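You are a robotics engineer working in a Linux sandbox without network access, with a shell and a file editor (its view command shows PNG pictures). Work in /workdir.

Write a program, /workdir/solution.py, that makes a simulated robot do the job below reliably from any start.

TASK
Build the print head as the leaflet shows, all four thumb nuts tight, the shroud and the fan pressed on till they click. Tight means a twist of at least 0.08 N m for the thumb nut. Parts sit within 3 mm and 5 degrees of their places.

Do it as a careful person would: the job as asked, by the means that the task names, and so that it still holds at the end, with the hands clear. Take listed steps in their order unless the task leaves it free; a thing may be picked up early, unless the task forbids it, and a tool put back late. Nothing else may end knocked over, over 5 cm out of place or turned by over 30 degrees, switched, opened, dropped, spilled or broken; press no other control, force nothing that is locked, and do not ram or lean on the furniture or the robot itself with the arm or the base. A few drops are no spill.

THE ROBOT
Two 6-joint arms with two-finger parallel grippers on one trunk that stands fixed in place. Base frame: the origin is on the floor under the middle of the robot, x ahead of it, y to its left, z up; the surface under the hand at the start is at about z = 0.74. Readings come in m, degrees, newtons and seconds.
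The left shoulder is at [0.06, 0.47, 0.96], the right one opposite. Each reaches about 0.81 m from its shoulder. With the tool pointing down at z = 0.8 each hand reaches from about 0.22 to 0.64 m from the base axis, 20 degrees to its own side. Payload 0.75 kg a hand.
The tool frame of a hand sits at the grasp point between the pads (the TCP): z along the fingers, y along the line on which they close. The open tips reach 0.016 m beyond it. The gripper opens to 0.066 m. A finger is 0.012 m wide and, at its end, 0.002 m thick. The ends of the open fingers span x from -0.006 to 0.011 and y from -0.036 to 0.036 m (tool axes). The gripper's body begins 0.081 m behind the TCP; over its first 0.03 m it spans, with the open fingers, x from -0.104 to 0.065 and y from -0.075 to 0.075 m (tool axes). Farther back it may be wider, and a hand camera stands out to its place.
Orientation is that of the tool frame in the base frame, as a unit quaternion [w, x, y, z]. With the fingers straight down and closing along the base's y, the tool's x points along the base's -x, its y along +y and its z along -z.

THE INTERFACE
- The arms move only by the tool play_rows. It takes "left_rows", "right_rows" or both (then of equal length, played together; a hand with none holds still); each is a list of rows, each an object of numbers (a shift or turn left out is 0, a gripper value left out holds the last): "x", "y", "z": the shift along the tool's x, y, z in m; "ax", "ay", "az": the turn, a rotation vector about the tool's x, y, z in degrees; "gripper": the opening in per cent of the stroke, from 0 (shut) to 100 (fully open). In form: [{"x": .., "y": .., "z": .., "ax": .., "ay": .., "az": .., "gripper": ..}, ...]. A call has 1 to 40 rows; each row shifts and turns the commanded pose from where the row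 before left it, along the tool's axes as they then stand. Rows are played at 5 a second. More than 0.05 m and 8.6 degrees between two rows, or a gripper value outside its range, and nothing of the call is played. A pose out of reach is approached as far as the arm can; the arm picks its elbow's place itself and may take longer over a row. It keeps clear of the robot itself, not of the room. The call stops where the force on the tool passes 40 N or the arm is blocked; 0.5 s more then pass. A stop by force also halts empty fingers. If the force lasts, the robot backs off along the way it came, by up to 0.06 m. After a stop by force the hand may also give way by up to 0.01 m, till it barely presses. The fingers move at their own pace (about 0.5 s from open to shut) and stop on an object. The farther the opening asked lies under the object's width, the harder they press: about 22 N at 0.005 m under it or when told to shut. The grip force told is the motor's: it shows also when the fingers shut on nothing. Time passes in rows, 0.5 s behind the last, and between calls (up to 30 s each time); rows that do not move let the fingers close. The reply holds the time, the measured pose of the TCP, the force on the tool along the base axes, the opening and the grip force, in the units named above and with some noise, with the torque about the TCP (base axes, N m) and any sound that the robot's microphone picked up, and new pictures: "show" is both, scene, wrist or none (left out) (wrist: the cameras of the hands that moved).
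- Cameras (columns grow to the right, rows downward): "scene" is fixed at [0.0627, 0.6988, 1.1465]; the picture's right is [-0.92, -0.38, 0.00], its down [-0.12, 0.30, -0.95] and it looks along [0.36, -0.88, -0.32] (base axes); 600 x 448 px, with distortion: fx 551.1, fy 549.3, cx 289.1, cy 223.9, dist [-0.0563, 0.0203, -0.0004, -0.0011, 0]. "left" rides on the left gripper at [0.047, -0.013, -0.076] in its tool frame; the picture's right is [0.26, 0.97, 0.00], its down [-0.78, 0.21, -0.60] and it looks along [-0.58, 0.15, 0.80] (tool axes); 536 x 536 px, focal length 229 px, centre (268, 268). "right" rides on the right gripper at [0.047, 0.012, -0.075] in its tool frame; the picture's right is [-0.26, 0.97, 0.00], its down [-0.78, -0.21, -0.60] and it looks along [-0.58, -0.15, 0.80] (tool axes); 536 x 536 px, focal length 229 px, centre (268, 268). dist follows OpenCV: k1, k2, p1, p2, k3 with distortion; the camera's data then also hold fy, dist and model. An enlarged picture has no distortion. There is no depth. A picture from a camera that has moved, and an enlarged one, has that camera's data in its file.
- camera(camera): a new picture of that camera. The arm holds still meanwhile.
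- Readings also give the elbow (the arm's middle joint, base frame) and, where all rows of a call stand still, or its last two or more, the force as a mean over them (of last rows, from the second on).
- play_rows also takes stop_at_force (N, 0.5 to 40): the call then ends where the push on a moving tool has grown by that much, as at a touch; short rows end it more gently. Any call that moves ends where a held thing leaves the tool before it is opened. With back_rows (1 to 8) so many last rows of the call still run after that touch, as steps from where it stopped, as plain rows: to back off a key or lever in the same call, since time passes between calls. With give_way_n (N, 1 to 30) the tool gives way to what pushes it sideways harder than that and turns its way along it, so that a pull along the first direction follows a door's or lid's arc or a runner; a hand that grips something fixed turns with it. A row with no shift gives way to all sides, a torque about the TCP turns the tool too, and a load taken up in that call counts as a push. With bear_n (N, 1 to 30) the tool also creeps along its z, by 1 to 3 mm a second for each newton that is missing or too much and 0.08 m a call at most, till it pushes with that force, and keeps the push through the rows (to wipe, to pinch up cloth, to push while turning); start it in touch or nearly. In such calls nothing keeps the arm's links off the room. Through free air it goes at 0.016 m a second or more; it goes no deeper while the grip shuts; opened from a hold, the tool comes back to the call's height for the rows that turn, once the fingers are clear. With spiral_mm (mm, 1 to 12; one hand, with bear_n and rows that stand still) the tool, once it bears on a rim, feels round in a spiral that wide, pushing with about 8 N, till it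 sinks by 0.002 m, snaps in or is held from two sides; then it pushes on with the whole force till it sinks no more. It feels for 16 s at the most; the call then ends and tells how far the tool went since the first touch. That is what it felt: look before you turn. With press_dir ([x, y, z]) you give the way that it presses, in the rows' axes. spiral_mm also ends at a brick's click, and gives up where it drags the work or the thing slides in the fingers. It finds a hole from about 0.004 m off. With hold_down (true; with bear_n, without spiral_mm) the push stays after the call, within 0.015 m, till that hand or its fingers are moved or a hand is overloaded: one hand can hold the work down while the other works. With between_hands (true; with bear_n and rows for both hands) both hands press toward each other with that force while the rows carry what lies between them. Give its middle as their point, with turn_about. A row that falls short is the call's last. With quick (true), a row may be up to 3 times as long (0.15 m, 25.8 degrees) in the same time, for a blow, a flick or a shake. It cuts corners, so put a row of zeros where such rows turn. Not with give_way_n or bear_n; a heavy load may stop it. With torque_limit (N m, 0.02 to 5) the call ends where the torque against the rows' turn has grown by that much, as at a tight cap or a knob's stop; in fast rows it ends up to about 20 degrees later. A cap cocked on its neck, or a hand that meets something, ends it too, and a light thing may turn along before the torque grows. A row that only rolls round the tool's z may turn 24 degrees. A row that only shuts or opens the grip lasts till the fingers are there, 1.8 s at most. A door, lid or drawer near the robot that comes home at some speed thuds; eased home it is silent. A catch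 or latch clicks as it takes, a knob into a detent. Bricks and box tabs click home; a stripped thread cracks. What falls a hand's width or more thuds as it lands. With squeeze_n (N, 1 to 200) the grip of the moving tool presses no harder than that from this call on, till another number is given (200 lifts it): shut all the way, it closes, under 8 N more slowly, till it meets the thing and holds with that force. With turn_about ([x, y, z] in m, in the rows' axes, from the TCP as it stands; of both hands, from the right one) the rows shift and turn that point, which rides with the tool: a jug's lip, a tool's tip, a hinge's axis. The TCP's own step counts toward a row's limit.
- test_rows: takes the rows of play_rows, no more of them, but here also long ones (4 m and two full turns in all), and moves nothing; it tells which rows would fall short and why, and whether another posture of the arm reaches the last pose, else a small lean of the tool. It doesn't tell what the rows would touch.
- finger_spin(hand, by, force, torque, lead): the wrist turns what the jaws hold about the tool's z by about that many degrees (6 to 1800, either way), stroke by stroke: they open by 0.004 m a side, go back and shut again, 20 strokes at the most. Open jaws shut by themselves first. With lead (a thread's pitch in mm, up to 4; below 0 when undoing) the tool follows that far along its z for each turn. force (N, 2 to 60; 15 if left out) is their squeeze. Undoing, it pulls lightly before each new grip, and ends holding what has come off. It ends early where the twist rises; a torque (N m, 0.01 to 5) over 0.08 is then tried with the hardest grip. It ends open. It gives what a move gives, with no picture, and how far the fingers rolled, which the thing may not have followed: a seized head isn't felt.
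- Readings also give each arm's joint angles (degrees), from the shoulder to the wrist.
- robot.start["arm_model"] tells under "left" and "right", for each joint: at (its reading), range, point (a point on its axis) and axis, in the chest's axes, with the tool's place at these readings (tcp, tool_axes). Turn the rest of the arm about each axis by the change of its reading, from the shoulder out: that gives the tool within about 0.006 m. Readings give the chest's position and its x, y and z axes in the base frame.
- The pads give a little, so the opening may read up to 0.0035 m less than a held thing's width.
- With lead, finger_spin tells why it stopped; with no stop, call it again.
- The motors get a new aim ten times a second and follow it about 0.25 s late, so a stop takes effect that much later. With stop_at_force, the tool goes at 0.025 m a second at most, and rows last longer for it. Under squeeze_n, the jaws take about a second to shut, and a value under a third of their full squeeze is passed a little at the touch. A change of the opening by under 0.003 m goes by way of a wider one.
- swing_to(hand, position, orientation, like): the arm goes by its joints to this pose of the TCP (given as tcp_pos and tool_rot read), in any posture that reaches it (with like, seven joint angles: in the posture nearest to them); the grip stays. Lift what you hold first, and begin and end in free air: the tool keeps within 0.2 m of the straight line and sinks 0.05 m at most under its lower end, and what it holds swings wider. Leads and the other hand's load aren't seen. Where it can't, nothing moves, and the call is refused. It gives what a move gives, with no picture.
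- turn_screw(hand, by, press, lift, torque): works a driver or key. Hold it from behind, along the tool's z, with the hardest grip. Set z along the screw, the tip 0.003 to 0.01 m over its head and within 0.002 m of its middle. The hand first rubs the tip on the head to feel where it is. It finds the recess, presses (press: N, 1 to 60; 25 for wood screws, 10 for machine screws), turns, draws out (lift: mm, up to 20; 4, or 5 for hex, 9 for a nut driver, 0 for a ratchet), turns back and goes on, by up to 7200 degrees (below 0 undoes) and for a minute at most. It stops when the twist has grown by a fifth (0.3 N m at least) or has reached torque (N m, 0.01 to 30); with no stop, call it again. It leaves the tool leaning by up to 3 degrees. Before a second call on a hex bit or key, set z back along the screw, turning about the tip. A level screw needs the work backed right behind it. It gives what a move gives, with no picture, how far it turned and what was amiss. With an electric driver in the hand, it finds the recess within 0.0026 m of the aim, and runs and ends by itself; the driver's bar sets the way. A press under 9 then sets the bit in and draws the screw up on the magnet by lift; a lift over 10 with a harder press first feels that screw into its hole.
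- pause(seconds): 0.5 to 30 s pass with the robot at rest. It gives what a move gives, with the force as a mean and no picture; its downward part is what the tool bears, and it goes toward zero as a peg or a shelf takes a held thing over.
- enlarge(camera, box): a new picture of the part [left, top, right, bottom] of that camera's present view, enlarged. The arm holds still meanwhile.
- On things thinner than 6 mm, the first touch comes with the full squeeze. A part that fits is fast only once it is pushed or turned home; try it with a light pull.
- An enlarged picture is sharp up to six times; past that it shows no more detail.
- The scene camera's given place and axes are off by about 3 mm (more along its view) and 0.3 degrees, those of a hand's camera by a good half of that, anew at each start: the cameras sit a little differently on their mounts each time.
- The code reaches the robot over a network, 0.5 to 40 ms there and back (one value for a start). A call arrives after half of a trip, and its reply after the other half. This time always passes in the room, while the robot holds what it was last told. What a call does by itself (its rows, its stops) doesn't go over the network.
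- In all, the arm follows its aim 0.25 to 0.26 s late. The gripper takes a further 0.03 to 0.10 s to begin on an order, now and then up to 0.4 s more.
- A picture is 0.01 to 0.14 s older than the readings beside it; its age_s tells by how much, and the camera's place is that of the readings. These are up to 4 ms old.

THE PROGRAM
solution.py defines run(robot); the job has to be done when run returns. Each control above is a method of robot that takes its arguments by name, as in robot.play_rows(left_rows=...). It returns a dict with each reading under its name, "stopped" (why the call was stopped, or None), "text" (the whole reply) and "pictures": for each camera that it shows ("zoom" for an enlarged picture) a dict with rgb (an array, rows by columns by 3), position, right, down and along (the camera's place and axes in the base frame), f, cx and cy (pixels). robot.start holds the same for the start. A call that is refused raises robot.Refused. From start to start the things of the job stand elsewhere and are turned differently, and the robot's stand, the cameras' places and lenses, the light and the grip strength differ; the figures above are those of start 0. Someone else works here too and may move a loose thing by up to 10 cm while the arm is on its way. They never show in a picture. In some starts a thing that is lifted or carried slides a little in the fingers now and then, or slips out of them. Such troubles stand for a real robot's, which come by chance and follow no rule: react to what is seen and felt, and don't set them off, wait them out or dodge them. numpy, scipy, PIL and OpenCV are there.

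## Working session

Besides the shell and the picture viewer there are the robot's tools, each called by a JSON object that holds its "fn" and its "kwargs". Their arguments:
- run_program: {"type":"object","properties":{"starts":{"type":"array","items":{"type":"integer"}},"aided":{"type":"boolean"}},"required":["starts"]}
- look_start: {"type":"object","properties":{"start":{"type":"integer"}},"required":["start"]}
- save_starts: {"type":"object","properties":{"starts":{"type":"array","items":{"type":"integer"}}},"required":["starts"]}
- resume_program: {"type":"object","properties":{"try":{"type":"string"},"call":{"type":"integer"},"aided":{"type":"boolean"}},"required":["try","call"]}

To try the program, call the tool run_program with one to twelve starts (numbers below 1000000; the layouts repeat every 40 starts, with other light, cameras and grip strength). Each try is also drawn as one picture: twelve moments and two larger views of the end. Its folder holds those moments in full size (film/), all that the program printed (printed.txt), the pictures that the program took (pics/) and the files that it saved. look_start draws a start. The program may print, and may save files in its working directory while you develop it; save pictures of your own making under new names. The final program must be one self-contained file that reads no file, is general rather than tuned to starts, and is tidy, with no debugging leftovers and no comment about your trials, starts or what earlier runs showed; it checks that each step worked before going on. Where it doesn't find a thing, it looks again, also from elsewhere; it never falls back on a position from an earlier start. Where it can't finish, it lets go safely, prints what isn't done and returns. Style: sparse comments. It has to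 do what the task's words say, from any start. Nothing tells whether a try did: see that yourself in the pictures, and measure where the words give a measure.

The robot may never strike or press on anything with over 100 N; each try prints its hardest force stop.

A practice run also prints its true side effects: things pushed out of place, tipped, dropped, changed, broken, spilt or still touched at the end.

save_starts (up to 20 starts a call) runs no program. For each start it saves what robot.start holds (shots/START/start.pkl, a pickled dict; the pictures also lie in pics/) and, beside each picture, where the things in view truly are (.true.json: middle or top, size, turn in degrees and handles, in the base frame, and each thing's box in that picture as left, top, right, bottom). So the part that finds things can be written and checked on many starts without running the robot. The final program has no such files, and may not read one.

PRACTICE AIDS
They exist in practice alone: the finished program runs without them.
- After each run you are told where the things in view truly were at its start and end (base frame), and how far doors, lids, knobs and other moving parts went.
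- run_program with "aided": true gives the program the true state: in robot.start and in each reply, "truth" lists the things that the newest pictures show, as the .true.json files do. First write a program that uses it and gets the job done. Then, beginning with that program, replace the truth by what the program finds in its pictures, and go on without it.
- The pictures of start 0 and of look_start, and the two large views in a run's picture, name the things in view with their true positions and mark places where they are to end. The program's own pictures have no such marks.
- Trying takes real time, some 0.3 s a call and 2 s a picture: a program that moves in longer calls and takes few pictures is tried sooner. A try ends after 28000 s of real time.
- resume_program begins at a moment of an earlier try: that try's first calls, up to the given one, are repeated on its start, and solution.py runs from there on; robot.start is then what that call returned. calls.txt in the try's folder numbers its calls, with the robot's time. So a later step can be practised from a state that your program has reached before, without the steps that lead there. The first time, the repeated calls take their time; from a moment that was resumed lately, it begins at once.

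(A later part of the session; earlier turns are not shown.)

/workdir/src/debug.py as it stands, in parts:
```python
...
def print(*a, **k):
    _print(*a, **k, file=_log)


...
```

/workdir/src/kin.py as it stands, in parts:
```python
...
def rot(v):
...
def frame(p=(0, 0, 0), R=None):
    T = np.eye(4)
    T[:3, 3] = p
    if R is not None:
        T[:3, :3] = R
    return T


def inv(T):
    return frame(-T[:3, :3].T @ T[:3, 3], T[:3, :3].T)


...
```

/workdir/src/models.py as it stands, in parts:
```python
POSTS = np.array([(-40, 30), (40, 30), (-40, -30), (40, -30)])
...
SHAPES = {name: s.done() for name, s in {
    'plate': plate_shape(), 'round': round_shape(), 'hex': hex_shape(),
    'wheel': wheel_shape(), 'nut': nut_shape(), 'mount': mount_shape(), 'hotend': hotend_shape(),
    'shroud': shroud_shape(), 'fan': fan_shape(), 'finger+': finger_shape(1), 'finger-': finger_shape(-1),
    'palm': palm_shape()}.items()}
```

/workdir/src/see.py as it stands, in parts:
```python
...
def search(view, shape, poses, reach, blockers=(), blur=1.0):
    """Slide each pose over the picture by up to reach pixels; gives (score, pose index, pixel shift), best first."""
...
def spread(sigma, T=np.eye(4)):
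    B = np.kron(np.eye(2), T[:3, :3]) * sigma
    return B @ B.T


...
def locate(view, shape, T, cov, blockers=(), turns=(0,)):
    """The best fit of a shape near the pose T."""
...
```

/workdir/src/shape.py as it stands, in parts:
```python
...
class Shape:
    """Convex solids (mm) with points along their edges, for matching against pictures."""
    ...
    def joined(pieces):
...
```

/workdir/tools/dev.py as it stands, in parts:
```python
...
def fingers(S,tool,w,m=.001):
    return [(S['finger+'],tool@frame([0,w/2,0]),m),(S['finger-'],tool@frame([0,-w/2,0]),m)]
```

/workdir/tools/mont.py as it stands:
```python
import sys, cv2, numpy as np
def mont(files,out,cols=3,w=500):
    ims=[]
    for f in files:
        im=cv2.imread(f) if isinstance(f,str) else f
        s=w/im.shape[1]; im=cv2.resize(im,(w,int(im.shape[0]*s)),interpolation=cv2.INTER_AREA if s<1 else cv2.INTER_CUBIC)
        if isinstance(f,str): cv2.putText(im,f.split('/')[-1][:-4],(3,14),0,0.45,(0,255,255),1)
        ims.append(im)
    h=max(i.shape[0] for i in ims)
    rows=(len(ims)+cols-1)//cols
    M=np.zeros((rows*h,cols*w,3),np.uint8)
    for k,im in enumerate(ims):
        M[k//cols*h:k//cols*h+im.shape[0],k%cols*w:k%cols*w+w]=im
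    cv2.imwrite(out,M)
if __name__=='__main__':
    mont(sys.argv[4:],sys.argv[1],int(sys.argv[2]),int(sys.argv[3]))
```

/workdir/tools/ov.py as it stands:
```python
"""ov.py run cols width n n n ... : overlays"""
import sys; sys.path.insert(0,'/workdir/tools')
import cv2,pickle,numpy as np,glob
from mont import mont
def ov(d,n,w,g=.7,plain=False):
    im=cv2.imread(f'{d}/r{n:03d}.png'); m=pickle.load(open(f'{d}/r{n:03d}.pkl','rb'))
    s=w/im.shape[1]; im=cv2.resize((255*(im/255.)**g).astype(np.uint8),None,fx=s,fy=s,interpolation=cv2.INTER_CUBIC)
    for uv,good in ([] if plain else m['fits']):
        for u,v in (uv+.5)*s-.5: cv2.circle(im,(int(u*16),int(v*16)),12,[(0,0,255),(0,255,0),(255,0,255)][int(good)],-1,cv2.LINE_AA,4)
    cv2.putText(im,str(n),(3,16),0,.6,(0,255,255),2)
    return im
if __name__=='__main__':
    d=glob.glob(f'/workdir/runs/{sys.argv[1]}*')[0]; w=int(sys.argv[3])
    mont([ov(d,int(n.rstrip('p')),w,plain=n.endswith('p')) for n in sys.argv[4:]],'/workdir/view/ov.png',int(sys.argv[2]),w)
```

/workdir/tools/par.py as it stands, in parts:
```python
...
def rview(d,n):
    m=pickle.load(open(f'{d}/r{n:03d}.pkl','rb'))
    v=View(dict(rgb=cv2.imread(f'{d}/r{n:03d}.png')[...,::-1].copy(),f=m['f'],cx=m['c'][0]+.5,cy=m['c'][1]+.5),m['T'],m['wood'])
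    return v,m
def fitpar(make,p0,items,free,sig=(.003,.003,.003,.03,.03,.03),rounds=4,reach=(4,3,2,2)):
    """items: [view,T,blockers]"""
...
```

```bash
cd /workdir; cat runs/024_start0/log.txt | grep -v settle | cut -c1-260
```

```text
   pic 501 (call 1, 0 s) plate 0.75/400 s3 [0.3, -3.9, 0.5]; hotend 0.72/110 s0 [0.1, 0.0, -0.1]; fan 0.89/219 s1 [0.1, -0.3, -0.0]; nut 0.89/70 s0 [0.3, -1.1, -0.8]; nut 0.89/64 s0 [0.4, -0.8, -0.6] +0/0
== nut [ 0.36 -0.22] right cost 1.9 tilt 0 plan 0.3 s
   pic 502 (call 4, 428 s) shroud 0.72/248 s1 [0.8, 0.4, -0.3]; fan 0.96/94 s0 [-0.2, 0.2, 0.2]; nut 0.68/70 s2 [0.7, -0.4, -0.2]; nut 0.68/53 s0 [0.5, -0.0, -0.1]; nut 0.92/68 s0 [0.4, 0.2, -0.7] +1/1
   pic 503 (call 6, 429 s) shroud 0.74/207 s1 [0.3, -0.1, -0.1]; fan 0.96/46 s0 [-0.1, 0.1, 0.1]; nut 0.66/70 s1 [1.1, 0.2, -0.6]; nut 0.60/28 s0 [0.5, 0.0, -0.3]; nut 0.94/68 s0 [0.4, 0.1, -0.5] +1/1
    TRUE nut [0.362, -0.221, 0.745] yaw 172.0 tilt 0 [0.74, 0.75] mine [ 362.5 -221.5  740. ]
    closed 0.0184 [-0.18 -0.68 -0.37  0.13  0.19 -0.12]
   pic 504 (call 11, 438 s) plate 0.69/400 s1 [0.3, -0.1, -0.1]; fan 0.90/70 s0 [0.0, -0.0, -0.0] +0/0
    grip 0.85/57 s2 [ 0.29 -0.31 20.73] moved [-0.77 -0.33  0.85  0.1  -0.47  0.19] w 0.0184
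   pic 505 (call 12, 438 s) plate 0.73/103 s2 [0.0, -0.1, -0.2] +0/0
   pic 506 (call 18, 444 s) plate 0.71/400 s0 [0.1, -0.1, 0.2]; fan 0.86/47 s0 [-0.0, 0.0, -0.0] +0/0
    in [-1.07 -0.8  -5.2  -0.33  0.25  0.11] press 2.0 [-4.79 -7.21  4.21]
    grip 0.81/57 s0 [ 0.24 -0.34 20.86] moved [-0.05 -0.03  0.13  0.01  0.13  0.02] w 0.0184
   pic 507 (call 22, 448 s) plate 0.83/93 s1 [0.0, -0.2, -0.1] +0/0
    in [-1.01 -0.97 -5.07 -0.45  0.27  0.15] press 2.0 [-4.79 -7.21  4.21]
   pic 508 (call 24, 449 s) plate 0.70/400 s1 [-0.2, -0.0, 0.1]; fan 0.88/44 s0 [-0.1, 0.1, -0.0] +0/0
    grip 0.81/58 s0 [ 0.19 -0.36 20.99] moved [-0.05 -0.02  0.13  0.01  0.16  0.02] w 0.0184
   pic 509 (call 25, 449 s) plate 0.80/112 s2 [0.0, -0.1, -0.1] +0/0
   pic 510 (call 27, 451 s) plate 0.71/400 s1 [0.1, 0.2, 0.1]; fan 0.88/43 s0 [-0.0, -0.0, -0.0] +0/0
    in [ 0.63  1.2  -3.3   0.14 -0.18 -0.05] press 5.5 [-0.13 -0.04  8.35]
    grip 0.83/58 s0 [ 0.23 -0.35 20.93] moved [ 0.04  0.01 -0.05  0.06  0.06 -0.01] w 0.0184
   pic 511 (call 29, 452 s) plate 0.85/88 s1 [0.4, -0.5, 0.1] +0/0
    in [ 0.95  0.64 -3.24  0.04 -0.2  -0.12] press 5.5 [-0.13 -0.04  8.35]
   pic 512 (call 31, 453 s) !plate 0.34/400 s12 [-1.2, -0.1, 0.5]; fan 0.88/52 s0 [-0.1, 0.3, -0.1] +0/0
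    grip 0.83/60 s0 [ 0.26 -0.35 20.94] moved [ 0.03  0.    0.01 -0.08  0.    0.01] w 0.0187
   pic 513 (call 32, 453 s) !plate 0.28/105 s22 [-1.0, -1.3, 0.3] +0/0
   pic 514 (call 33, 453 s) !plate 0.34/400 s12 [-1.2, 0.1, 0.5]; fan 0.88/52 s0 [-0.1, 0.1, -0.1] +0/0
   pic 515 (call 42, 463 s) plate 0.51/400 s26 [0.6, 1.0, 2.3]; fan 0.87/47 s1 [0.2, -0.1, 0.2] +0/0
    grip 0.84/60 s0 [ 0.26 -0.34 20.94] moved [ 0.01  0.01 -0.   -0.11  0.02  0.  ] w 0.0187
   pic 516 (call 43, 463 s) plate 0.49/95 s19 [0.0, -1.1, 0.5] +0/0
   pic 517 (call 50, 470 s) !plate 0.34/400 s6 [-0.1, 0.3, 0.7]; fan 0.88/51 s2 [0.2, 0.4, -0.1] +0/0
    in [ 0.69  1.53 -1.52  0.46 -0.3   0.01] press 9.5 [ 0.43  1.65 12.47]
    grip 0.84/60 s0 [ 0.17 -0.34 20.76] moved [-0.09  0.   -0.18  0.23 -0.33 -0.02] w 0.0187
   pic 518 (call 54, 473 s) plate 0.83/87 s4 [0.5, -0.7, -0.8] +0/0
    in [ 1.11  0.7  -2.47  0.43 -0.65 -0.3 ] press 9.5 [ 0.43  1.65 12.47]
   pic 519 (call 56, 475 s) !plate 0.37/400 s12 [-0.6, 0.6, 1.1]; fan 0.88/49 s0 [-0.1, -0.1, -0.0] +0/0
    grip 0.83/60 s0 [ 0.17 -0.36 20.87] moved [-0.   -0.03  0.11 -0.09  0.1   0.03] w 0.0187
   pic 520 (call 57, 475 s) plate 0.48/101 s15 [-0.8, -0.8, 0.5] +0/0
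   pic 521 (call 58, 475 s) !plate 0.35/400 s1 [0.1, 0.2, 0.4]; fan 0.87/48 s1 [0.2, 0.3, -0.0] +0/0
    in [ 1.04  2.22 -2.05  0.32 -0.24 -0.06] press 5.4 [-0.45  0.46  8.28]
    grip 0.83/57 s0 [ 0.17 -0.35 20.84] moved [ 0.    0.01 -0.03  0.08  0.1  -0.01] w 0.0184
   pic 522 (call 61, 478 s) plate 0.81/90 s5 [-0.2, -1.8, -0.6] +0/0
    in [ 1.17  0.65 -2.66  0.14 -0.27  0.35] press 5.4 [-0.45  0.46  8.28]
   pic 523 (call 63, 479 s) !plate 0.34/400 s26 [-2.0, -0.0, 0.4]; fan 0.89/59 s1 [0.3, 0.4, -0.1] +0/0
    grip 0.83/60 s0 [ 0.17 -0.36 20.87] moved [ 0.   -0.01  0.04 -0.09 -0.07  0.02] w 0.0187
   pic 524 (call 64, 479 s) !plate 0.31/106 s45 [-1.0, -2.1, 0.5] +0/0
   pic 525 (call 65, 479 s) !plate 0.36/400 s28 [-2.0, -0.0, 0.7]; fan 0.89/59 s0 [0.1, 0.1, -0.0] +0/0
   pic 526 (call 74, 488 s) plate 0.52/400 s30 [-0.2, -0.3, 2.7]; fan 0.87/54 s1 [0.1, 0.2, -0.1] +0/0
    grip 0.83/60 s0 [ 0.17 -0.35 20.89] moved [ 0.    0.01  0.01 -0.11  0.02  0.01] w 0.0187
   pic 527 (call 75, 488 s) !plate 0.40/91 s2 [-0.0, -0.3, 0.1] +0/0
   pic 528 (call 84, 497 s) !plate 0.56/400 s34 [-0.3, -0.2, 2.2]; fan 0.88/54 s0 [0.1, 0.1, -0.0] +0/0
    in [ 0.67  0.96 -1.59  0.31 -0.34 -0.04] press 5.8 [-0.25 -1.04  8.6 ]
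    grip 0.83/60 s0 [ 0.18 -0.33 20.84] moved [ 0.02  0.02 -0.04 -0.03  0.05 -0.01] w 0.0187
   pic 529 (call 88, 501 s) plate 0.76/91 s1 [0.6, -0.4, -0.1] +0/0
    in [ 1.44  0.63 -1.87  0.3  -0.24  0.19] press 5.8 [-0.25 -1.04  8.6 ]
   pic 530 (call 90, 502 s) !plate 0.35/400 s14 [-1.3, 0.1, 0.7]; fan 0.88/55 s0 [-0.1, 0.1, -0.1] +0/0
    grip 0.83/60 s0 [ 0.19 -0.33 20.85] moved [ 0.01 -0.    0.01 -0.04  0.09  0.01] w 0.0187
   pic 531 (call 91, 502 s) !plate 0.26/99 s2 [-0.3, -0.4, -0.0] +0/0
   pic 532 (call 92, 502 s) !plate 0.35/400 s14 [-1.2, 0.3, 0.8]; fan 0.89/55 s0 [-0.1, 0.0, -0.1] +0/0
  stroke 0 turns 0.91 twist 0.088 press 2.8 2.1 w 0.0187 z 795.1 clock 515.5
  stroke 1 turns 1.84 twist -0.005 press 4.2 1.4 w 0.0184 z 794.2 clock 525.5
  stroke 2 turns 2.77 twist -0.003 press 4.4 1.7 w 0.0184 z 792.5 clock 535.2
EMPTY
== hotend [0.37 0.1 ] left cost 2.8 tilt 0 plan 0.1 s
   pic 533 (call 116, 555 s) hotend 0.69/238 s0 [-0.3, -0.1, -0.6] +0/0
   pic 534 (call 119, 558 s) hotend 0.67/218 s1 [-0.2, 0.4, -0.0] +0/0
    TRUE hotend [0.369, 0.1, 0.751] yaw -56.0 tilt 0 [0.74, 0.762] mine [368.9  99.8 740. ]
    closed 0.0211 [ 0.24 -0.04  0.89  0.29  0.02 -0.26]
   pic 535 (call 124, 563 s) !plate 0.10/400 s0 [-0.2, -0.2, -0.3]; !fan 0.08/155 s0 [-0.2, -0.0, -0.1] +0/0
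    grip 0.59/198 s1 [ 4.81  0.07 27.67] moved [-0.48 -0.01  0.56  0.39 -1.4   0.09] w 0.0211
   pic 536 (call 125, 563 s) !plate 0.07/130 s0 [0.1, 0.4, 0.1] +0/0
   pic 537 (call 129, 566 s) !plate 0.10/358 s1 [-0.4, 0.8, -0.3]; !fan 0.07/129 s0 [0.1, -0.1, 0.2] +0/0
    TRUE hotend [0.285, -0.022, 0.799] yaw -85.0 tilt 2 [0.787, 0.811] mine [285.1 -21.4 787.7]
    TRUE plate [0.341, -0.097, 0.76] yaw 72.0 tilt 0 [0.74, 0.78] mine [282.1 -21.4 740. ]
    in [-0.12  0.46  7.23 -0.2  -0.14 -0.14] press -0.2 [ 1.09 -3.44  2.88]
    home [-1.34 -0.1   1.09 -0.1   0.26 -0.01] press -0.1 [ 1.72 -3.87  2.97]
   pic 538 (call 134, 572 s) !plate 0.11/340 s3 [-1.1, 2.1, -0.1]; !fan 0.11/41 s10 [3.0, -0.5, 2.0] +0/0
    grip 0.57/199 s0 [ 4.69  0.03 27.81] moved [-0.12 -0.03  0.14  0.24 -0.2   0.08] w 0.0211
   pic 539 (call 135, 572 s) !plate 0.12/85 s0 [-0.2, -0.1, -0.3] +0/0
    seated [ 1.45  0.08 -1.24 -0.12 -0.47 -0.07]
   pic 540 (call 138, 575 s) !plate 0.16/400 s0 [0.2, -0.3, 0.1]; !fan 0.29/151 s31 [3.7, -4.0, 3.9] +0/0
    TRUE hotend [0.286, -0.021, 0.751] yaw -84.0 tilt 0 [0.74, 0.762] mine [285.1 -21.1 773.3]
    TRUE plate [0.341, -0.097, 0.76] yaw 72.0 tilt 0 [0.74, 0.78] mine [282.1 -21.4 740. ]
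== shroud [ 0.5  -0.19] right cost 1.2 tilt 0 plan 0.0 s
   pic 541 (call 141, 581 s) shroud 0.80/208 s0 [-0.3, -0.1, 0.4]; nut 0.95/69 s0 [0.7, -0.4, -0.9]; nut 0.81/20 s1 [-0.6, 0.5, 0.3] +0/0
   pic 542 (call 143, 582 s) shroud 0.78/210 s0 [0.0, -0.0, 0.2]; nut 0.93/69 s0 [0.8, -0.3, -0.4] +0/0
    TRUE shroud [0.499, -0.192, 0.755] yaw 91.0 tilt 0 [0.74, 0.771] mine [ 499.7 -192.5  740. ]
    closed 0.0449 [ 0.2  -0.21  0.81  0.06 -0.11 -0.07]
   pic 543 (call 148, 589 s) !plate 0.12/338 s0 [0.1, -0.3, 0.0]; !fan 0.16/59 s1 [1.0, 0.8, -0.5]; nut 0.73/70 s0 [1.7, -0.6, -1.0]; nut 0.65/43 s0 [0.0, 0.1, -0.4] +0/0
    grip 0.81/203 s0 [ 3.57  0.06 34.4 ] moved [ 0.3   0.04  0.21 -0.09  0.22 -0.16] w 0.0449
   pic 544 (call 149, 589 s) !plate 0.13/79 s14 [-3.5, 3.5, -0.0] +0/0
   pic 545 (call 153, 592 s) !plate 0.12/322 s0 [0.0, 0.5, 0.0]; !fan 0.16/54 s1 [1.0, 0.1, -0.3]; nut 0.69/70 s0 [2.0, -0.4, -1.2]; nut 0.68/18 s0 [0.3, -0.2, -0.3] +0/0
    TRUE shroud [0.283, -0.021, 0.802] yaw 94.0 tilt 0 [0.786, 0.817] mine [282.3 -21.2 785.7]
    TRUE plate [0.341, -0.097, 0.76] yaw 72.0 tilt 0 [0.74, 0.78] mine [282.1 -21.4 740. ]
    in [ 0.82  1.42  9.75  0.44 -0.12 -0.25] press -0.4 [1.39 2.3  2.71]
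    home [ 0.38  0.23  2.2  -0.1   0.16 -0.09] press -0.3 [0.83 2.67 2.79]
   pic 546 (call 162, 602 s) !plate 0.12/331 s0 [-0.2, 0.7, 0.1]; fan 0.46/34 s7 [2.3, 0.3, -0.6]; nut 0.71/70 s1 [2.1, -0.8, -1.5]; nut 0.73/19 s0 [0.9, -0.7, -0.4] +0/0
    grip 0.83/203 s0 [ 3.56  0.04 34.44] moved [-0.   -0.03  0.04  0.05  0.01  0.02] w 0.0449
   pic 547 (call 163, 602 s) !plate 0.12/75 s0 [-0.1, -0.1, 0.4] +0/0
    seated [-2.33 -0.44 -1.73  0.07 -0.22  0.08]
   pic 548 (call 166, 605 s) !plate 0.14/400 s1 [-0.2, -0.2, -0.0]; !fan 0.13/61 s1 [0.6, -0.3, 0.3]; nut 0.78/70 s0 [2.2, -0.4, -1.7]; nut 0.65/70 s0 [1.5, -0.9, -0.9] +0/0
    TRUE shroud [0.282, -0.022, 0.755] yaw 94.0 tilt 0 [0.74, 0.771] mine [282.1 -21.3 773.3]
    TRUE plate [0.341, -0.097, 0.76] yaw 72.0 tilt 0 [0.74, 0.78] mine [282.1 -21.3 740. ]
    bear 6 True [-0.86  0.2   4.32 -0.24  0.    0.06] press 0.4 [0.14 1.36 3.32] 608.6
th: 0.034
right_gripper_force: 0.1
right_joint angles: [63.6, 40.5, 0.0, 77.3, -2.0, 62.7, 58.6]
right_elbow: [0.1671, -0.255, 1.149]
right joints allow a turn about the tool's z of: [110.0, -230.0]
chest position: [0.0, 0.0001, 0.9601]
chest axes: [[1.0, 0.0, 0.0], [0.0, 1.0, 0.0], [0.0, 0.0, 1.0]]
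{'stopped': None, 'clock': 608.6}
    bear 12 True [-1.56  0.43 19.43 -0.29  0.04  0.14] press 0.3 [0.21 2.04 3.23] 609.8
: 0.034
right_gripper_force: 0.0
right_joint angles: [63.5, 42.0, 0.0, 77.8, -2.0, 60.7, 58.6]
right_elbow: [0.1689, -0.2508, 1.1433]
right joints allow a turn about the tool's z of: [110.0, -230.0]
chest position: [0.0, 0.0001, 0.9601]
chest axes: [[1.0, 0.0, 0.0], [0.0, 1.0, 0.0], [0.0, 0.0, 1.0]]
{'stopped': None, 'clock': 609.8}
    bear 18 True [-1.97  0.59 33.86 -0.37  0.08  0.2 ] press 1.9 [0.32 1.37 4.83] 610.9
ght_gripper_force: 1.1
right_joint angles: [63.4, 43.5, 0.0, 78.2, -2.0, 58.8, 58.6]
right_elbow: [0.172, -0.2472, 1.1372]
right joints allow a turn about the tool's z of: [110.0, -230.0]
chest position: [-0.0001, 0.0001, 0.9601]
chest axes: [[1.0, 0.0, 0.0001], [0.0, 1.0, 0.0], [-0.0001, 0.0, 1.0]]
{'stopped': None, 'clock': 610.9}
    bear 24 True [-3.26 -2.   33.89 -1.01  0.4   0.2 ] press 17.0 [-3.95 -6.1  19.51] 612.0
gripper_force: 3.0
right_joint angles: [63.4, 43.5, 0.0, 78.1, -2.0, 58.1, 58.6]
right_elbow: [0.172, -0.2472, 1.1372]
right joints allow a turn about the tool's z of: [110.0, -230.0]
chest position: [-0.0003, 0.0, 0.9601]
chest axes: [[1.0, 0.0, 0.0003], [0.0, 1.0, 0.0001], [-0.0003, -0.0001, 1.0]]
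{'stopped': None, 'clock': 612.0}
    bear 28 True [-4.26 -3.61 33.76 -1.46  0.63  0.22] press 25.1 [ -6.73 -11.84  27.41] 613.1
gripper_force: 3.8
right_joint angles: [63.4, 43.5, 0.0, 78.1, -2.0, 57.6, 58.6]
right_elbow: [0.172, -0.2472, 1.1372]
right joints allow a turn about the tool's z of: [110.0, -230.0]
chest position: [-0.0003, 0.0, 0.9601]
chest axes: [[1.0, 0.0, 0.0004], [0.0, 1.0, 0.0002], [-0.0004, -0.0002, 1.0]]
{'stopped': None, 'clock': 613.1}
   pic 549 (call 176, 615 s) !plate 0.13/400 s10 [1.8, 7.9, 0.5]; !fan 0.28/78 s2 [-1.2, -0.3, 0.2]; nut 0.66/70 s0 [0.9, -0.5, -0.6] +0/0
    TRUE shroud [0.286, -0.014, 0.755] yaw 94.0 tilt 0 [0.74, 0.771] mine [282.1 -21.3 773.3]
    TRUE plate [0.341, -0.097, 0.76] yaw 72.0 tilt 0 [0.74, 0.78] mine [282.1 -21.3 740. ]
== fan [ 0.34 -0.15] right cost 1.7 tilt 0 plan 0.1 s
   pic 550 (call 178, 619 s) !fan 0.06/202 s2 [1.8, -0.1, 0.3]; nut 0.93/69 s0 [0.6, 0.0, -0.3] +0/0
```

View /workdir/runs/024_start0/film.png

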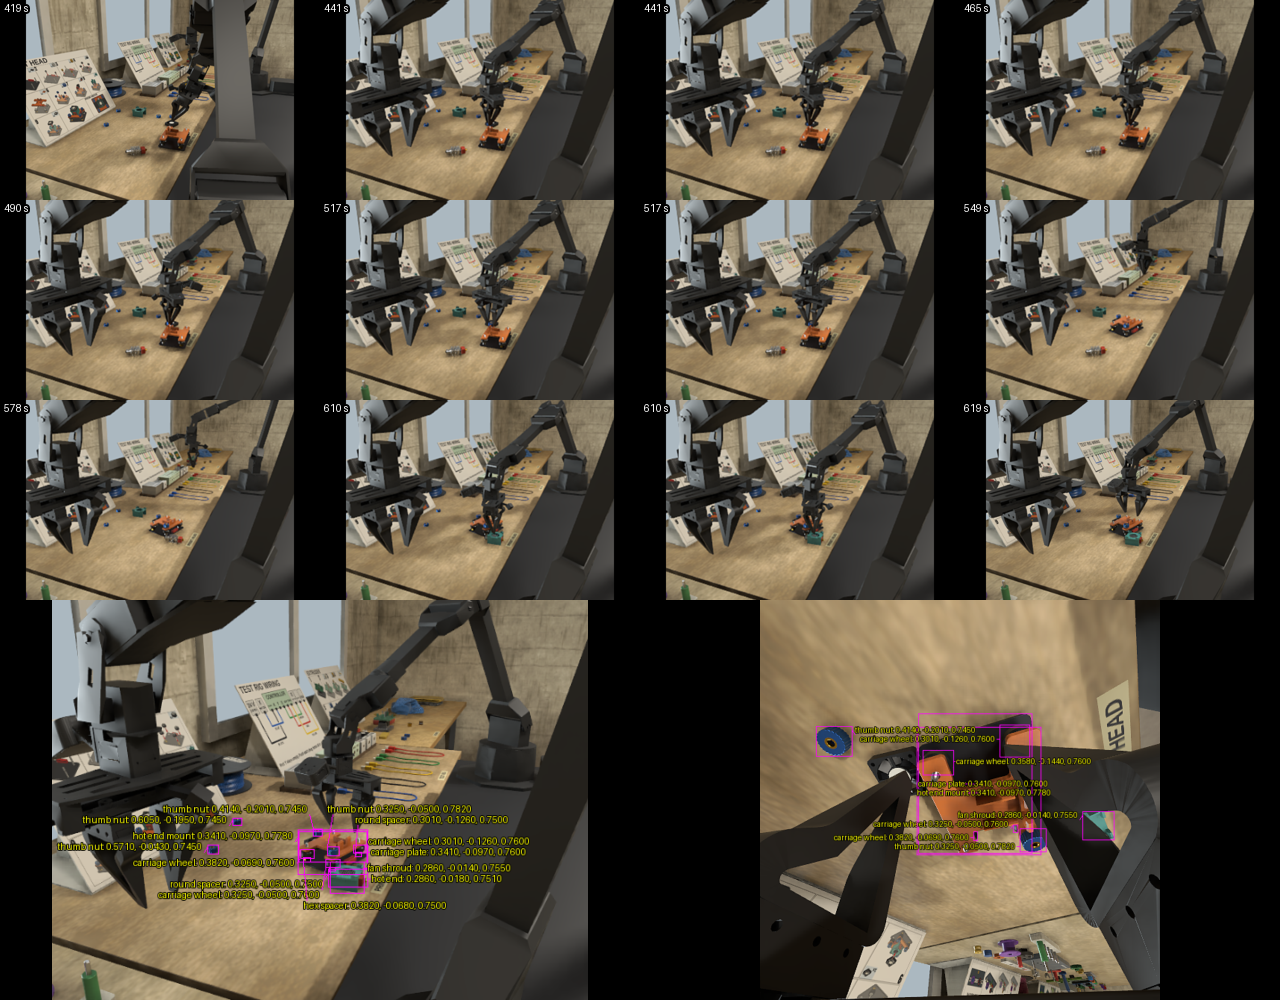

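```bash
cd /workdir; python3 tools/ov.py 024 3 520 505 511 513 505p 511p 503; cat tools/par.py | head -80; cat tools/dev.py
```

```text
import sys; sys.path.insert(0,'/workdir/tools')
from dev import *
import glob
def rview(d,n):
    m=pickle.load(open(f'{d}/r{n:03d}.pkl','rb'))
    v=View(dict(rgb=cv2.imread(f'{d}/r{n:03d}.png')[...,::-1].copy(),f=m['f'],cx=m['c'][0]+.5,cy=m['c'][1]+.5),m['T'],m['wood'])
    return v,m
def fitpar(make,p0,items,free,sig=(.003,.003,.003,.03,.03,.03),rounds=4,reach=(4,3,2,2)):
    """items: [view,T,blockers]"""
    p=dict(p0)
    for rd in range(rounds):
        s=make(**p).done(); A=np.eye(len(free))*1.0; b=np.zeros(len(free)); sc=[]
        alts=[]
        for k in free:
            for d in (.01,-.01):
                t=make(**{**p,k:p[k]+d}).done()
                if len(t.pts)==len(s.pts) and np.abs(t.pts-s.pts).max()<1e-4: alts.append((t.pts-s.pts)/d); break
            else:
                from scipy.spatial import cKDTree
                i=cKDTree(np.c_[t.pts,t.dirs**2*.001]).query(np.c_[s.pts,s.dirs**2*.001])[1]; dd=(t.pts[i]-s.pts)/d; dd[np.linalg.norm(dd,axis=1)>.003]=0; alts.append(dd)
        for it in items:
            v,T,bl=it[:3]; sg=it[3] if len(it)>3 else sig
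            body=refine(v,Body(s,T,spread(sg,T),bl),reach); it[1]=body.T; sc.append(body.score)
            if body.score<.35: continue
            idx,w=v.edges(s,body.T,bl); r,w,J=edge_terms(v,s,body.T,idx,w,2+v.f/900)
            w=w/(1+r**2)**2
            Jp=np.array([(J[:,:3]*(a[idx]@body.T[:3,:3].T)).sum(1) for a in alts]).T
            Ixx=J.T@(J*w[:,None])+np.linalg.inv(spread(sg,T)); Ixp=J.T@(Jp*w[:,None])
            A+=Jp.T@(Jp*w[:,None])-Ixp.T@np.linalg.solve(Ixx,Ixp); b+=Jp.T@(w*r)-Ixp.T@np.linalg.solve(Ixx,J.T@(w*r))
        d=np.linalg.solve(A,b)
        for k,x in zip(free,d): p[k]+=np.clip(x,-1,1)
        print('score %.3f'%np.mean(sc),{k:round(float(p[k]),2) for k in free},'sd',np.sqrt(np.diag(np.linalg.inv(A))))
    return p
import sys,pickle,json,os
sys.path.insert(0,'/workdir/tools')
from mont import mont
for _m in ('kin','shape','models','see','arm'): exec(open(f'/workdir/src/{_m}.py').read())
np.set_printoptions(precision=2,suppress=True,linewidth=200)
def camT(c): 
    return frame(c['position'],Rotation.from_matrix(np.array([c['right'],c['down'],c['along']]).T).as_matrix())
def load(dirn,d):
    p=dict(d['pic']); p['rgb']=cv2.imread(dirn+'/'+d['file'])[...,::-1].copy(); return p
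def draw(view,bodies,scale=1,gamma=1,im=None):
    if im is None:
        im=cv2.resize((255*(view.rgb[...,::-1]/255.)**gamma).astype(np.uint8),None,fx=scale,fy=scale,interpolation=cv2.INTER_CUBIC)
    for b in bodies:
        idx,w=view.edges(b.shape,b.T,b.blockers,2000)
        if not len(idx): continue
        _,uv,_,n=view.normals(b.shape,b.T,idx)
        for (u,v) in (uv+.5)*scale-.5: cv2.circle(im,(int(u*16),int(v*16)),14,(255,0,255),-1,cv2.LINE_AA,4)
    return im
NAMES={'carriage plate':'plate','round spacer':'round','hex spacer':'hex','carriage wheel':'wheel','thumb nut':'nut','hot end mount':'mount','hot end':'hotend','fan shroud':'shroud','hot end fan':'fan'}
def truth(s):
    th={}
    for c in ['scene','left','right']:
        for t in json.load(open(f'/workdir/shots/{s}/pics/000_{c}.true.json'))['things']:
            th[tuple(t['centre'])]=(NAMES[t['name']],frame([*t['centre'][:2],.74],rot([0,0,np.radians(t['yaw'])])))
    return list(th.values())
CAM={'left':frame([.0469,-.0127,-.076],Rotation.from_matrix(np.array([[.2552,.9669,-.0003],[-.7756,.2046,-.5971],[-.5773,.1526,.8021]]).T).as_matrix()),
     'right':frame([.0474,.0126,-.0752],Rotation.from_matrix(np.array([[-.257,.9664,-.0001],[-.7753,-.2062,-.5969],[-.577,-.1533,.8023]]).T).as_matrix())}
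def fingers(S,tool,w,m=.001):
    return [(S['finger+'],tool@frame([0,w/2,0]),m),(S['finger-'],tool@frame([0,-w/2,0]),m)]
```

View /workdir/view/ov.png

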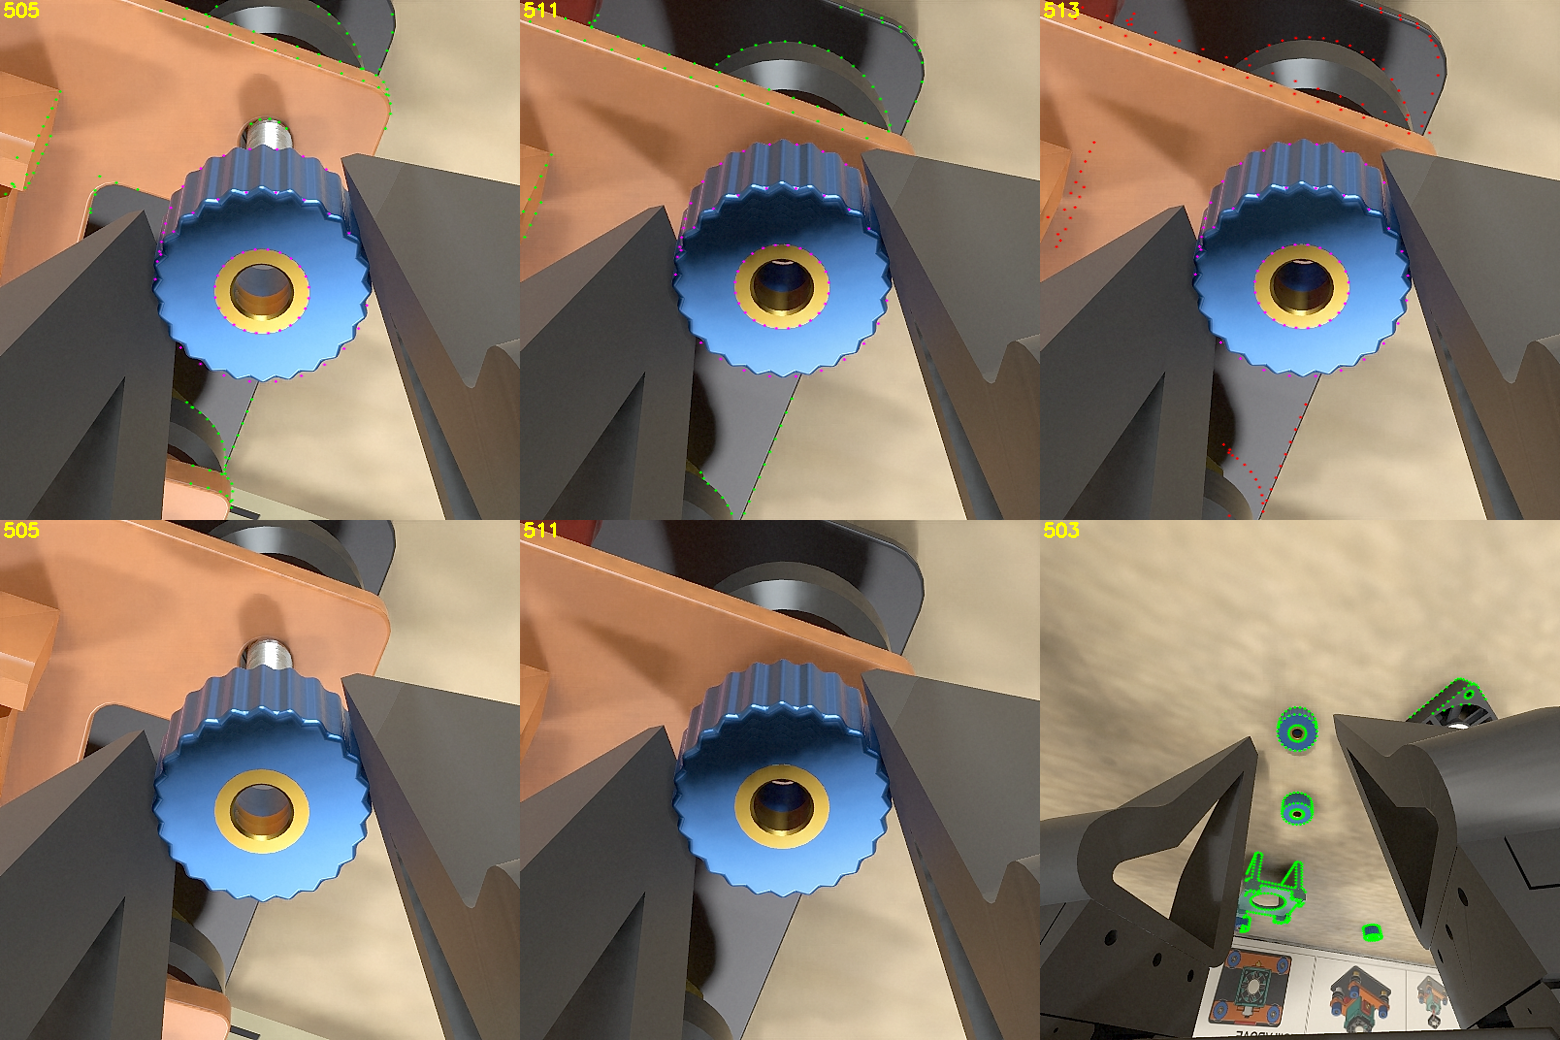

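```bash
cd /workdir; cat > tools/bias.py <<'EOF'
import re,glob,sys,numpy as np,collections
np.set_printoptions(precision=2,suppress=True,linewidth=200)
dz=collections.defaultdict(list); mv=collections.defaultdict(list); seat=collections.defaultdict(list)
for f in sorted(glob.glob('/workdir/runs/*/log.txt')):
    if int(f.split('/')[-2][:3])<int(sys.argv[1]): continue
    kind=None; first=False
    for l in open(f):
        if l.startswith('=='):
            w=l.split(); kind=w[2] if w[1]=='relay' else w[1]; first=True
        for k,sc,n,v in re.findall(r'(?<![!\w])(\w+) (\d\.\d\d)/(\d+) s\d+ \[([^\]]*)\]',l if 'pic' in l else ''):
            dz[k].append(float(v.split(',')[2]))
        m=re.search(r'grip .*moved \[([^\]]*)\]',l)
        if m and first: mv[kind].append([float(x) for x in m.group(1).split()]); first=False
        m=re.search(r'seated \[([^\]]*)\]',l)
        if m: seat[kind].append([float(x) for x in m.group(1).split()])
for k in dz: print(k,len(dz[k]),'dz %.2f +- %.2f'%(np.median(dz[k]),np.std(dz[k])))
for k in mv: print(k,len(mv[k]),'moved',np.median(mv[k],0),np.std(mv[k],0))
for k in seat: print(k,'seated'); print(np.array(seat[k]))
EOF
python3 tools/bias.py 12
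```

```text
plate 162 dz 0.00 +- 0.75
mount 41 dz 1.40 +- 1.19
hotend 63 dz -0.10 +- 0.39
nut 108 dz -0.60 +- 0.68
wheel 68 dz -0.35 +- 0.87
shroud 56 dz -0.15 +- 0.69
fan 98 dz 0.00 +- 0.29
hex 10 dz -1.60 +- 0.79
round 4 dz 0.30 +- 0.38
wheel 6 moved [ 0.13 -0.04 -0.82 -0.1   0.62  0.02] [0.5  0.04 0.67 0.22 0.19 0.11]
plate 1 moved [-0.41 -0.31  0.83  0.27  0.91  0.39] [0. 0. 0. 0. 0. 0.]
round 2 moved [-0.02 -0.01 -0.43  0.08  0.34  0.04] [0.36 0.01 0.08 0.24 0.22 0.07]
hex 2 moved [-0.91 -0.04  1.75  0.08 -0.86  0.53] [0.09 0.15 0.43 0.07 0.04 0.76]
mount 1 moved [ 1.7   0.05 -0.74 -0.37 -0.31 -0.19] [0. 0. 0. 0. 0. 0.]
nut 6 moved [-0.76 -0.34  0.9   0.03 -0.42  0.2 ] [0.11 0.01 0.11 0.07 0.14 0.05]
hotend 1 moved [-0.48 -0.01  0.56  0.39 -1.4   0.09] [0. 0. 0. 0. 0. 0.]
shroud 1 moved [ 0.3   0.04  0.21 -0.09  0.22 -0.16] [0. 0. 0. 0. 0. 0.]
round seated
[[ 0.09 -0.27  0.26  0.05  0.42 -0.37]
 [ 0.03  0.27  0.52  0.15 -0.02  0.3 ]]
hex seated
[[-0.13  0.37 -0.21 -0.56 -0.03 -0.79]
 [ 0.18 -0.95 -0.8   0.56  0.22 -0.92]]
wheel seated
[[ 0.11 -0.16  0.56 -0.1  -0.45  0.15]
 [ 0.14  0.26  0.51  0.16 -0.02  0.  ]
 [-0.12 -0.09  0.25  0.22  0.22  1.08]
 [-0.07  0.37 -0.03  0.41 -0.05 -0.34]]
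mount seated
[[-0.07 -0.66  4.69 -0.1  -0.03  0.15]]
hotend seated
[[ 1.45  0.08 -1.24 -0.12 -0.47 -0.07]]
shroud seated
[[-2.33 -0.44 -1.73  0.07 -0.22  0.08]]
```

```bash
cd /workdir; cat > tools/par_asm.py <<'EOF'
from par import *
import copy
class W:
    def __init__(s,x): s.x=x
    def done(s): return s.x
def scaled(s,k):
    t=copy.copy(s); t.pts=s.pts*[k,k,1]; return t
def make(zm=0,zw=0,km=0,kp=0,kw=0):
    P=[(scaled(SHAPES['plate'],1+kp/100),np.eye(4))]
    P+=[(scaled(SHAPES['wheel'],1+kw/100),frame(np.r_[a,15+zw]/1000)) for a in POSTS]
    P+=[(scaled(SHAPES['mount'],1+km/100),frame([0,0,(25+zm)/1000]))]
    return W(Shape.joined(P))
items=[]
for d,ns in (('024_start0',[501,504,505,506,507,508,509,510,511]),('021_start0',range(501,530)),('019_start0',range(501,530))):
    for n in ns:
        try: v,m=rview('/workdir/runs/'+d,n)
        except Exception: continue
        t=[t for t in m['truth'] if t['name']=='carriage plate']
        if not t: continue
        T=frame([*t[0]['centre'][:2],.74],rot([0,0,np.radians(t[0]['yaw'])]))
        tool=m['T']@inv(m['eye']); bl=fingers(SHAPES,tool,m['width'])
        if m['held']: bl.append((SHAPES[m['held'][0]],tool@m['held'][1],.0015))
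        b=locate(v,make(.3,.3).x,T,spread([.002]*3+[.02]*3),bl)
        if b.score>.6 and b.count>80: items.append([v,b.T,bl]); print(d,n,round(b.score,2),b.count,end='; ')
print(len(items))
fitpar(make,dict(zm=.3,zw=.3,km=0,kp=0,kw=0),items,['zm','zw'],rounds=3)
fitpar(make,dict(zm=.3,zw=.3,km=0,kp=0,kw=0),items,['zm','zw','km','kw'],rounds=4)
EOF
cd tools; time python3 par_asm.py; grep -n "mount" ../runs/015_start0/log.txt | grep -o "mount [^;]*\]" | head -20;  grep -h "TRUE mount\|TRUE nut\|TRUE wheel" ../runs/0{15,19,21}*/log.txt | head -20
```

```text
024_start0 501 0.77 400; 024_start0 504 0.7 400; 024_start0 505 0.8 102; 024_start0 506 0.72 400; 024_start0 507 0.84 90; 024_start0 508 0.7 400; 024_start0 509 0.82 109; 024_start0 510 0.73 400; 024_start0 511 0.85 87; 021_start0 501 0.76 400; 021_start0 504 0.72 400; 021_start0 505 0.81 107; 021_start0 506 0.72 400; 021_start0 507 0.66 400; 021_start0 508 0.69 400; 021_start0 509 0.67 400; 021_start0 510 0.68 400; 021_start0 511 0.66 400; 021_start0 512 0.66 400; 021_start0 513 0.67 305; 021_start0 514 0.65 316; 021_start0 515 0.69 330; 021_start0 516 0.73 400; 019_start0 501 0.76 400; 019_start0 504 0.7 400; 019_start0 505 0.82 93; 019_start0 506 0.72 400; 019_start0 507 0.67 400; 019_start0 508 0.68 400; 019_start0 509 0.68 400; 019_start0 510 0.67 400; 019_start0 511 0.67 400; 019_start0 512 0.65 400; 019_start0 513 0.79 400; 019_start0 514 0.7 400; 019_start0 515 0.69 400; 019_start0 516 0.68 388; 019_start0 517 0.69 293; 019_start0 518 0.68 290; 019_start0 519 0.66 289; 019_start0 520 0.65 288; 019_start0 521 0.65 286; 019_start0 522 0.67 365; 43
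score 0.708 {'zm': 0.32, 'zw': 0.35} sd [0.04 0.06]
score 0.708 {'zm': 0.34, 'zw': 0.41} sd [0.04 0.06]
score 0.709 {'zm': 0.36, 'zw': 0.47} sd [0.04 0.06]
score 0.708 {'zm': 0.31, 'zw': 0.3, 'km': 0.13, 'kw': -0.2} sd [0.05 0.08 0.04 0.18]
score 0.714 {'zm': 0.32, 'zw': 0.3, 'km': 0.2, 'kw': -0.35} sd [0.04 0.08 0.04 0.18]
score 0.713 {'zm': 0.32, 'zw': 0.31, 'km': 0.24, 'kw': -0.4} sd [0.04 0.08 0.04 0.18]
score 0.713 {'zm': 0.32, 'zw': 0.31, 'km': 0.28, 'kw': -0.43} sd [0.04 0.08 0.04 0.18]
mount 0.83/400 s3 [3.3, -1.2, 3.6]
mount 0.85/400 s5 [-1.5, 0.9, 2.8]
mount 0.86/400 s4 [-1.5, -0.2, 1.3]
mount 0.80/400 s7 [-1.5, 1.7, 3.2]
mount 0.82/222 s8 [-0.6, 1.1, 2.0]
mount 0.79/33 s1 [-0.5, 0.1, 1.0]
mount 0.84/148 s4 [-0.7, 0.4, 2.1]
mount 0.87/93 s4 [-0.5, 0.3, 1.5]
mount 0.58/352 s8 [-1.1, 0.3, 2.0]
mount 0.68/400 s6 [-0.3, 0.2, 1.6]
mount 0.67/90 s18 [0.6, -1.8, 2.3]
mount 0.74/166 s13 [0.1, -1.5, 1.6]
mount 0.78/400 s8 [-0.4, 1.7, 1.7]
mount 0.72/400 s9 [-0.4, 0.6, 1.4]
mount 0.87/59 s10 [-0.0, 0.5, 2.8]
mount 0.83/59 s7 [0.0, 0.2, 1.6]
mount 0.78/66 s9 [0.2, 0.5, 1.9]
mount 0.82/220 s4 [-0.1, 0.1, 1.4]
mount 0.80/400 s5 [-0.1, 0.2, 1.9]
mount 0.77/400 s2 [-0.1, -0.2, 1.0]
    TRUE wheel [0.318, -0.034, 0.745] yaw -102.0 tilt 0 [0.74, 0.751] mine [317.9 -33.4 740. ]
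    TRUE wheel [0.264, -0.198, 0.745] yaw -122.0 tilt 0 [0.74, 0.75] mine [ 263.3 -198.3  740. ]
    TRUE wheel [0.331, 0.032, 0.747] yaw 40.0 tilt 0 [0.742, 0.752] mine [329.9  32.1 740. ]
    TRUE wheel [0.264, 0.201, 0.745] yaw 40.0 tilt 0 [0.74, 0.75] mine [262.7 201.4 740. ]
    TRUE wheel [0.263, 0.201, 0.745] yaw 40.0 tilt 1 [0.74, 0.751] mine [262.7 201.9 740. ]
    TRUE wheel [0.306, 0.028, 0.791] yaw 155.0 tilt 0 [0.786, 0.797] mine [305.4  29.  786. ]
    TRUE wheel [0.306, 0.027, 0.76] yaw 155.0 tilt 0 [0.755, 0.765] mine [305.8  28.  754.7]
    TRUE wheel [0.264, -0.198, 0.745] yaw -123.0 tilt 0 [0.74, 0.751] mine [ 263.2 -198.   740. ]
    TRUE wheel [0.314, -0.052, 0.787] yaw 124.0 tilt 1 [0.782, 0.793] mine [313.7 -52.2 782.4]
    TRUE wheel [0.314, -0.051, 0.76] yaw 125.0 tilt 0 [0.755, 0.765] mine [313.3 -50.9 754.7]
    TRUE wheel [0.498, -0.299, 0.745] yaw 24.0 tilt 0 [0.74, 0.751] mine [ 499.2 -299.7  740. ]
    TRUE wheel [0.246, 0.022, 0.79] yaw 111.0 tilt 1 [0.785, 0.796] mine [245.7  22.4 784.8]
    TRUE wheel [0.247, 0.024, 0.76] yaw 111.0 tilt 0 [0.755, 0.765] mine [246.5  24.2 754.7]
    TRUE wheel [0.573, -0.311, 0.745] yaw 93.0 tilt 0 [0.74, 0.751] mine [ 573.6 -313.3  740. ]
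    TRUE wheel [0.253, -0.055, 0.788] yaw -100.0 tilt 1 [0.783, 0.794] mine [252.3 -55.4 782.9]
    TRUE wheel [0.254, -0.053, 0.76] yaw -100.0 tilt 0 [0.755, 0.765] mine [253.5 -54.4 754.7]
    TRUE mount [0.553, 0.09, 0.753] yaw -101.0 tilt 0 [0.74, 0.766] mine [550.5  89.2 740. ]
    TRUE mount [0.281, -0.011, 0.793] yaw -85.0 tilt 0 [0.78, 0.806] mine [280.3 -11.5 784.4]
    TRUE mount [0.282, -0.016, 0.778] yaw -86.0 tilt 0 [0.765, 0.791] mine [280.9 -12.3 764.7]
    TRUE nut [0.362, -0.221, 0.745] yaw 172.0 tilt 0 [0.74, 0.75] mine [ 362.5 -221.5  740. ]
real	0m7.189s
user	0m6.675s
sys	0m0.641s
```

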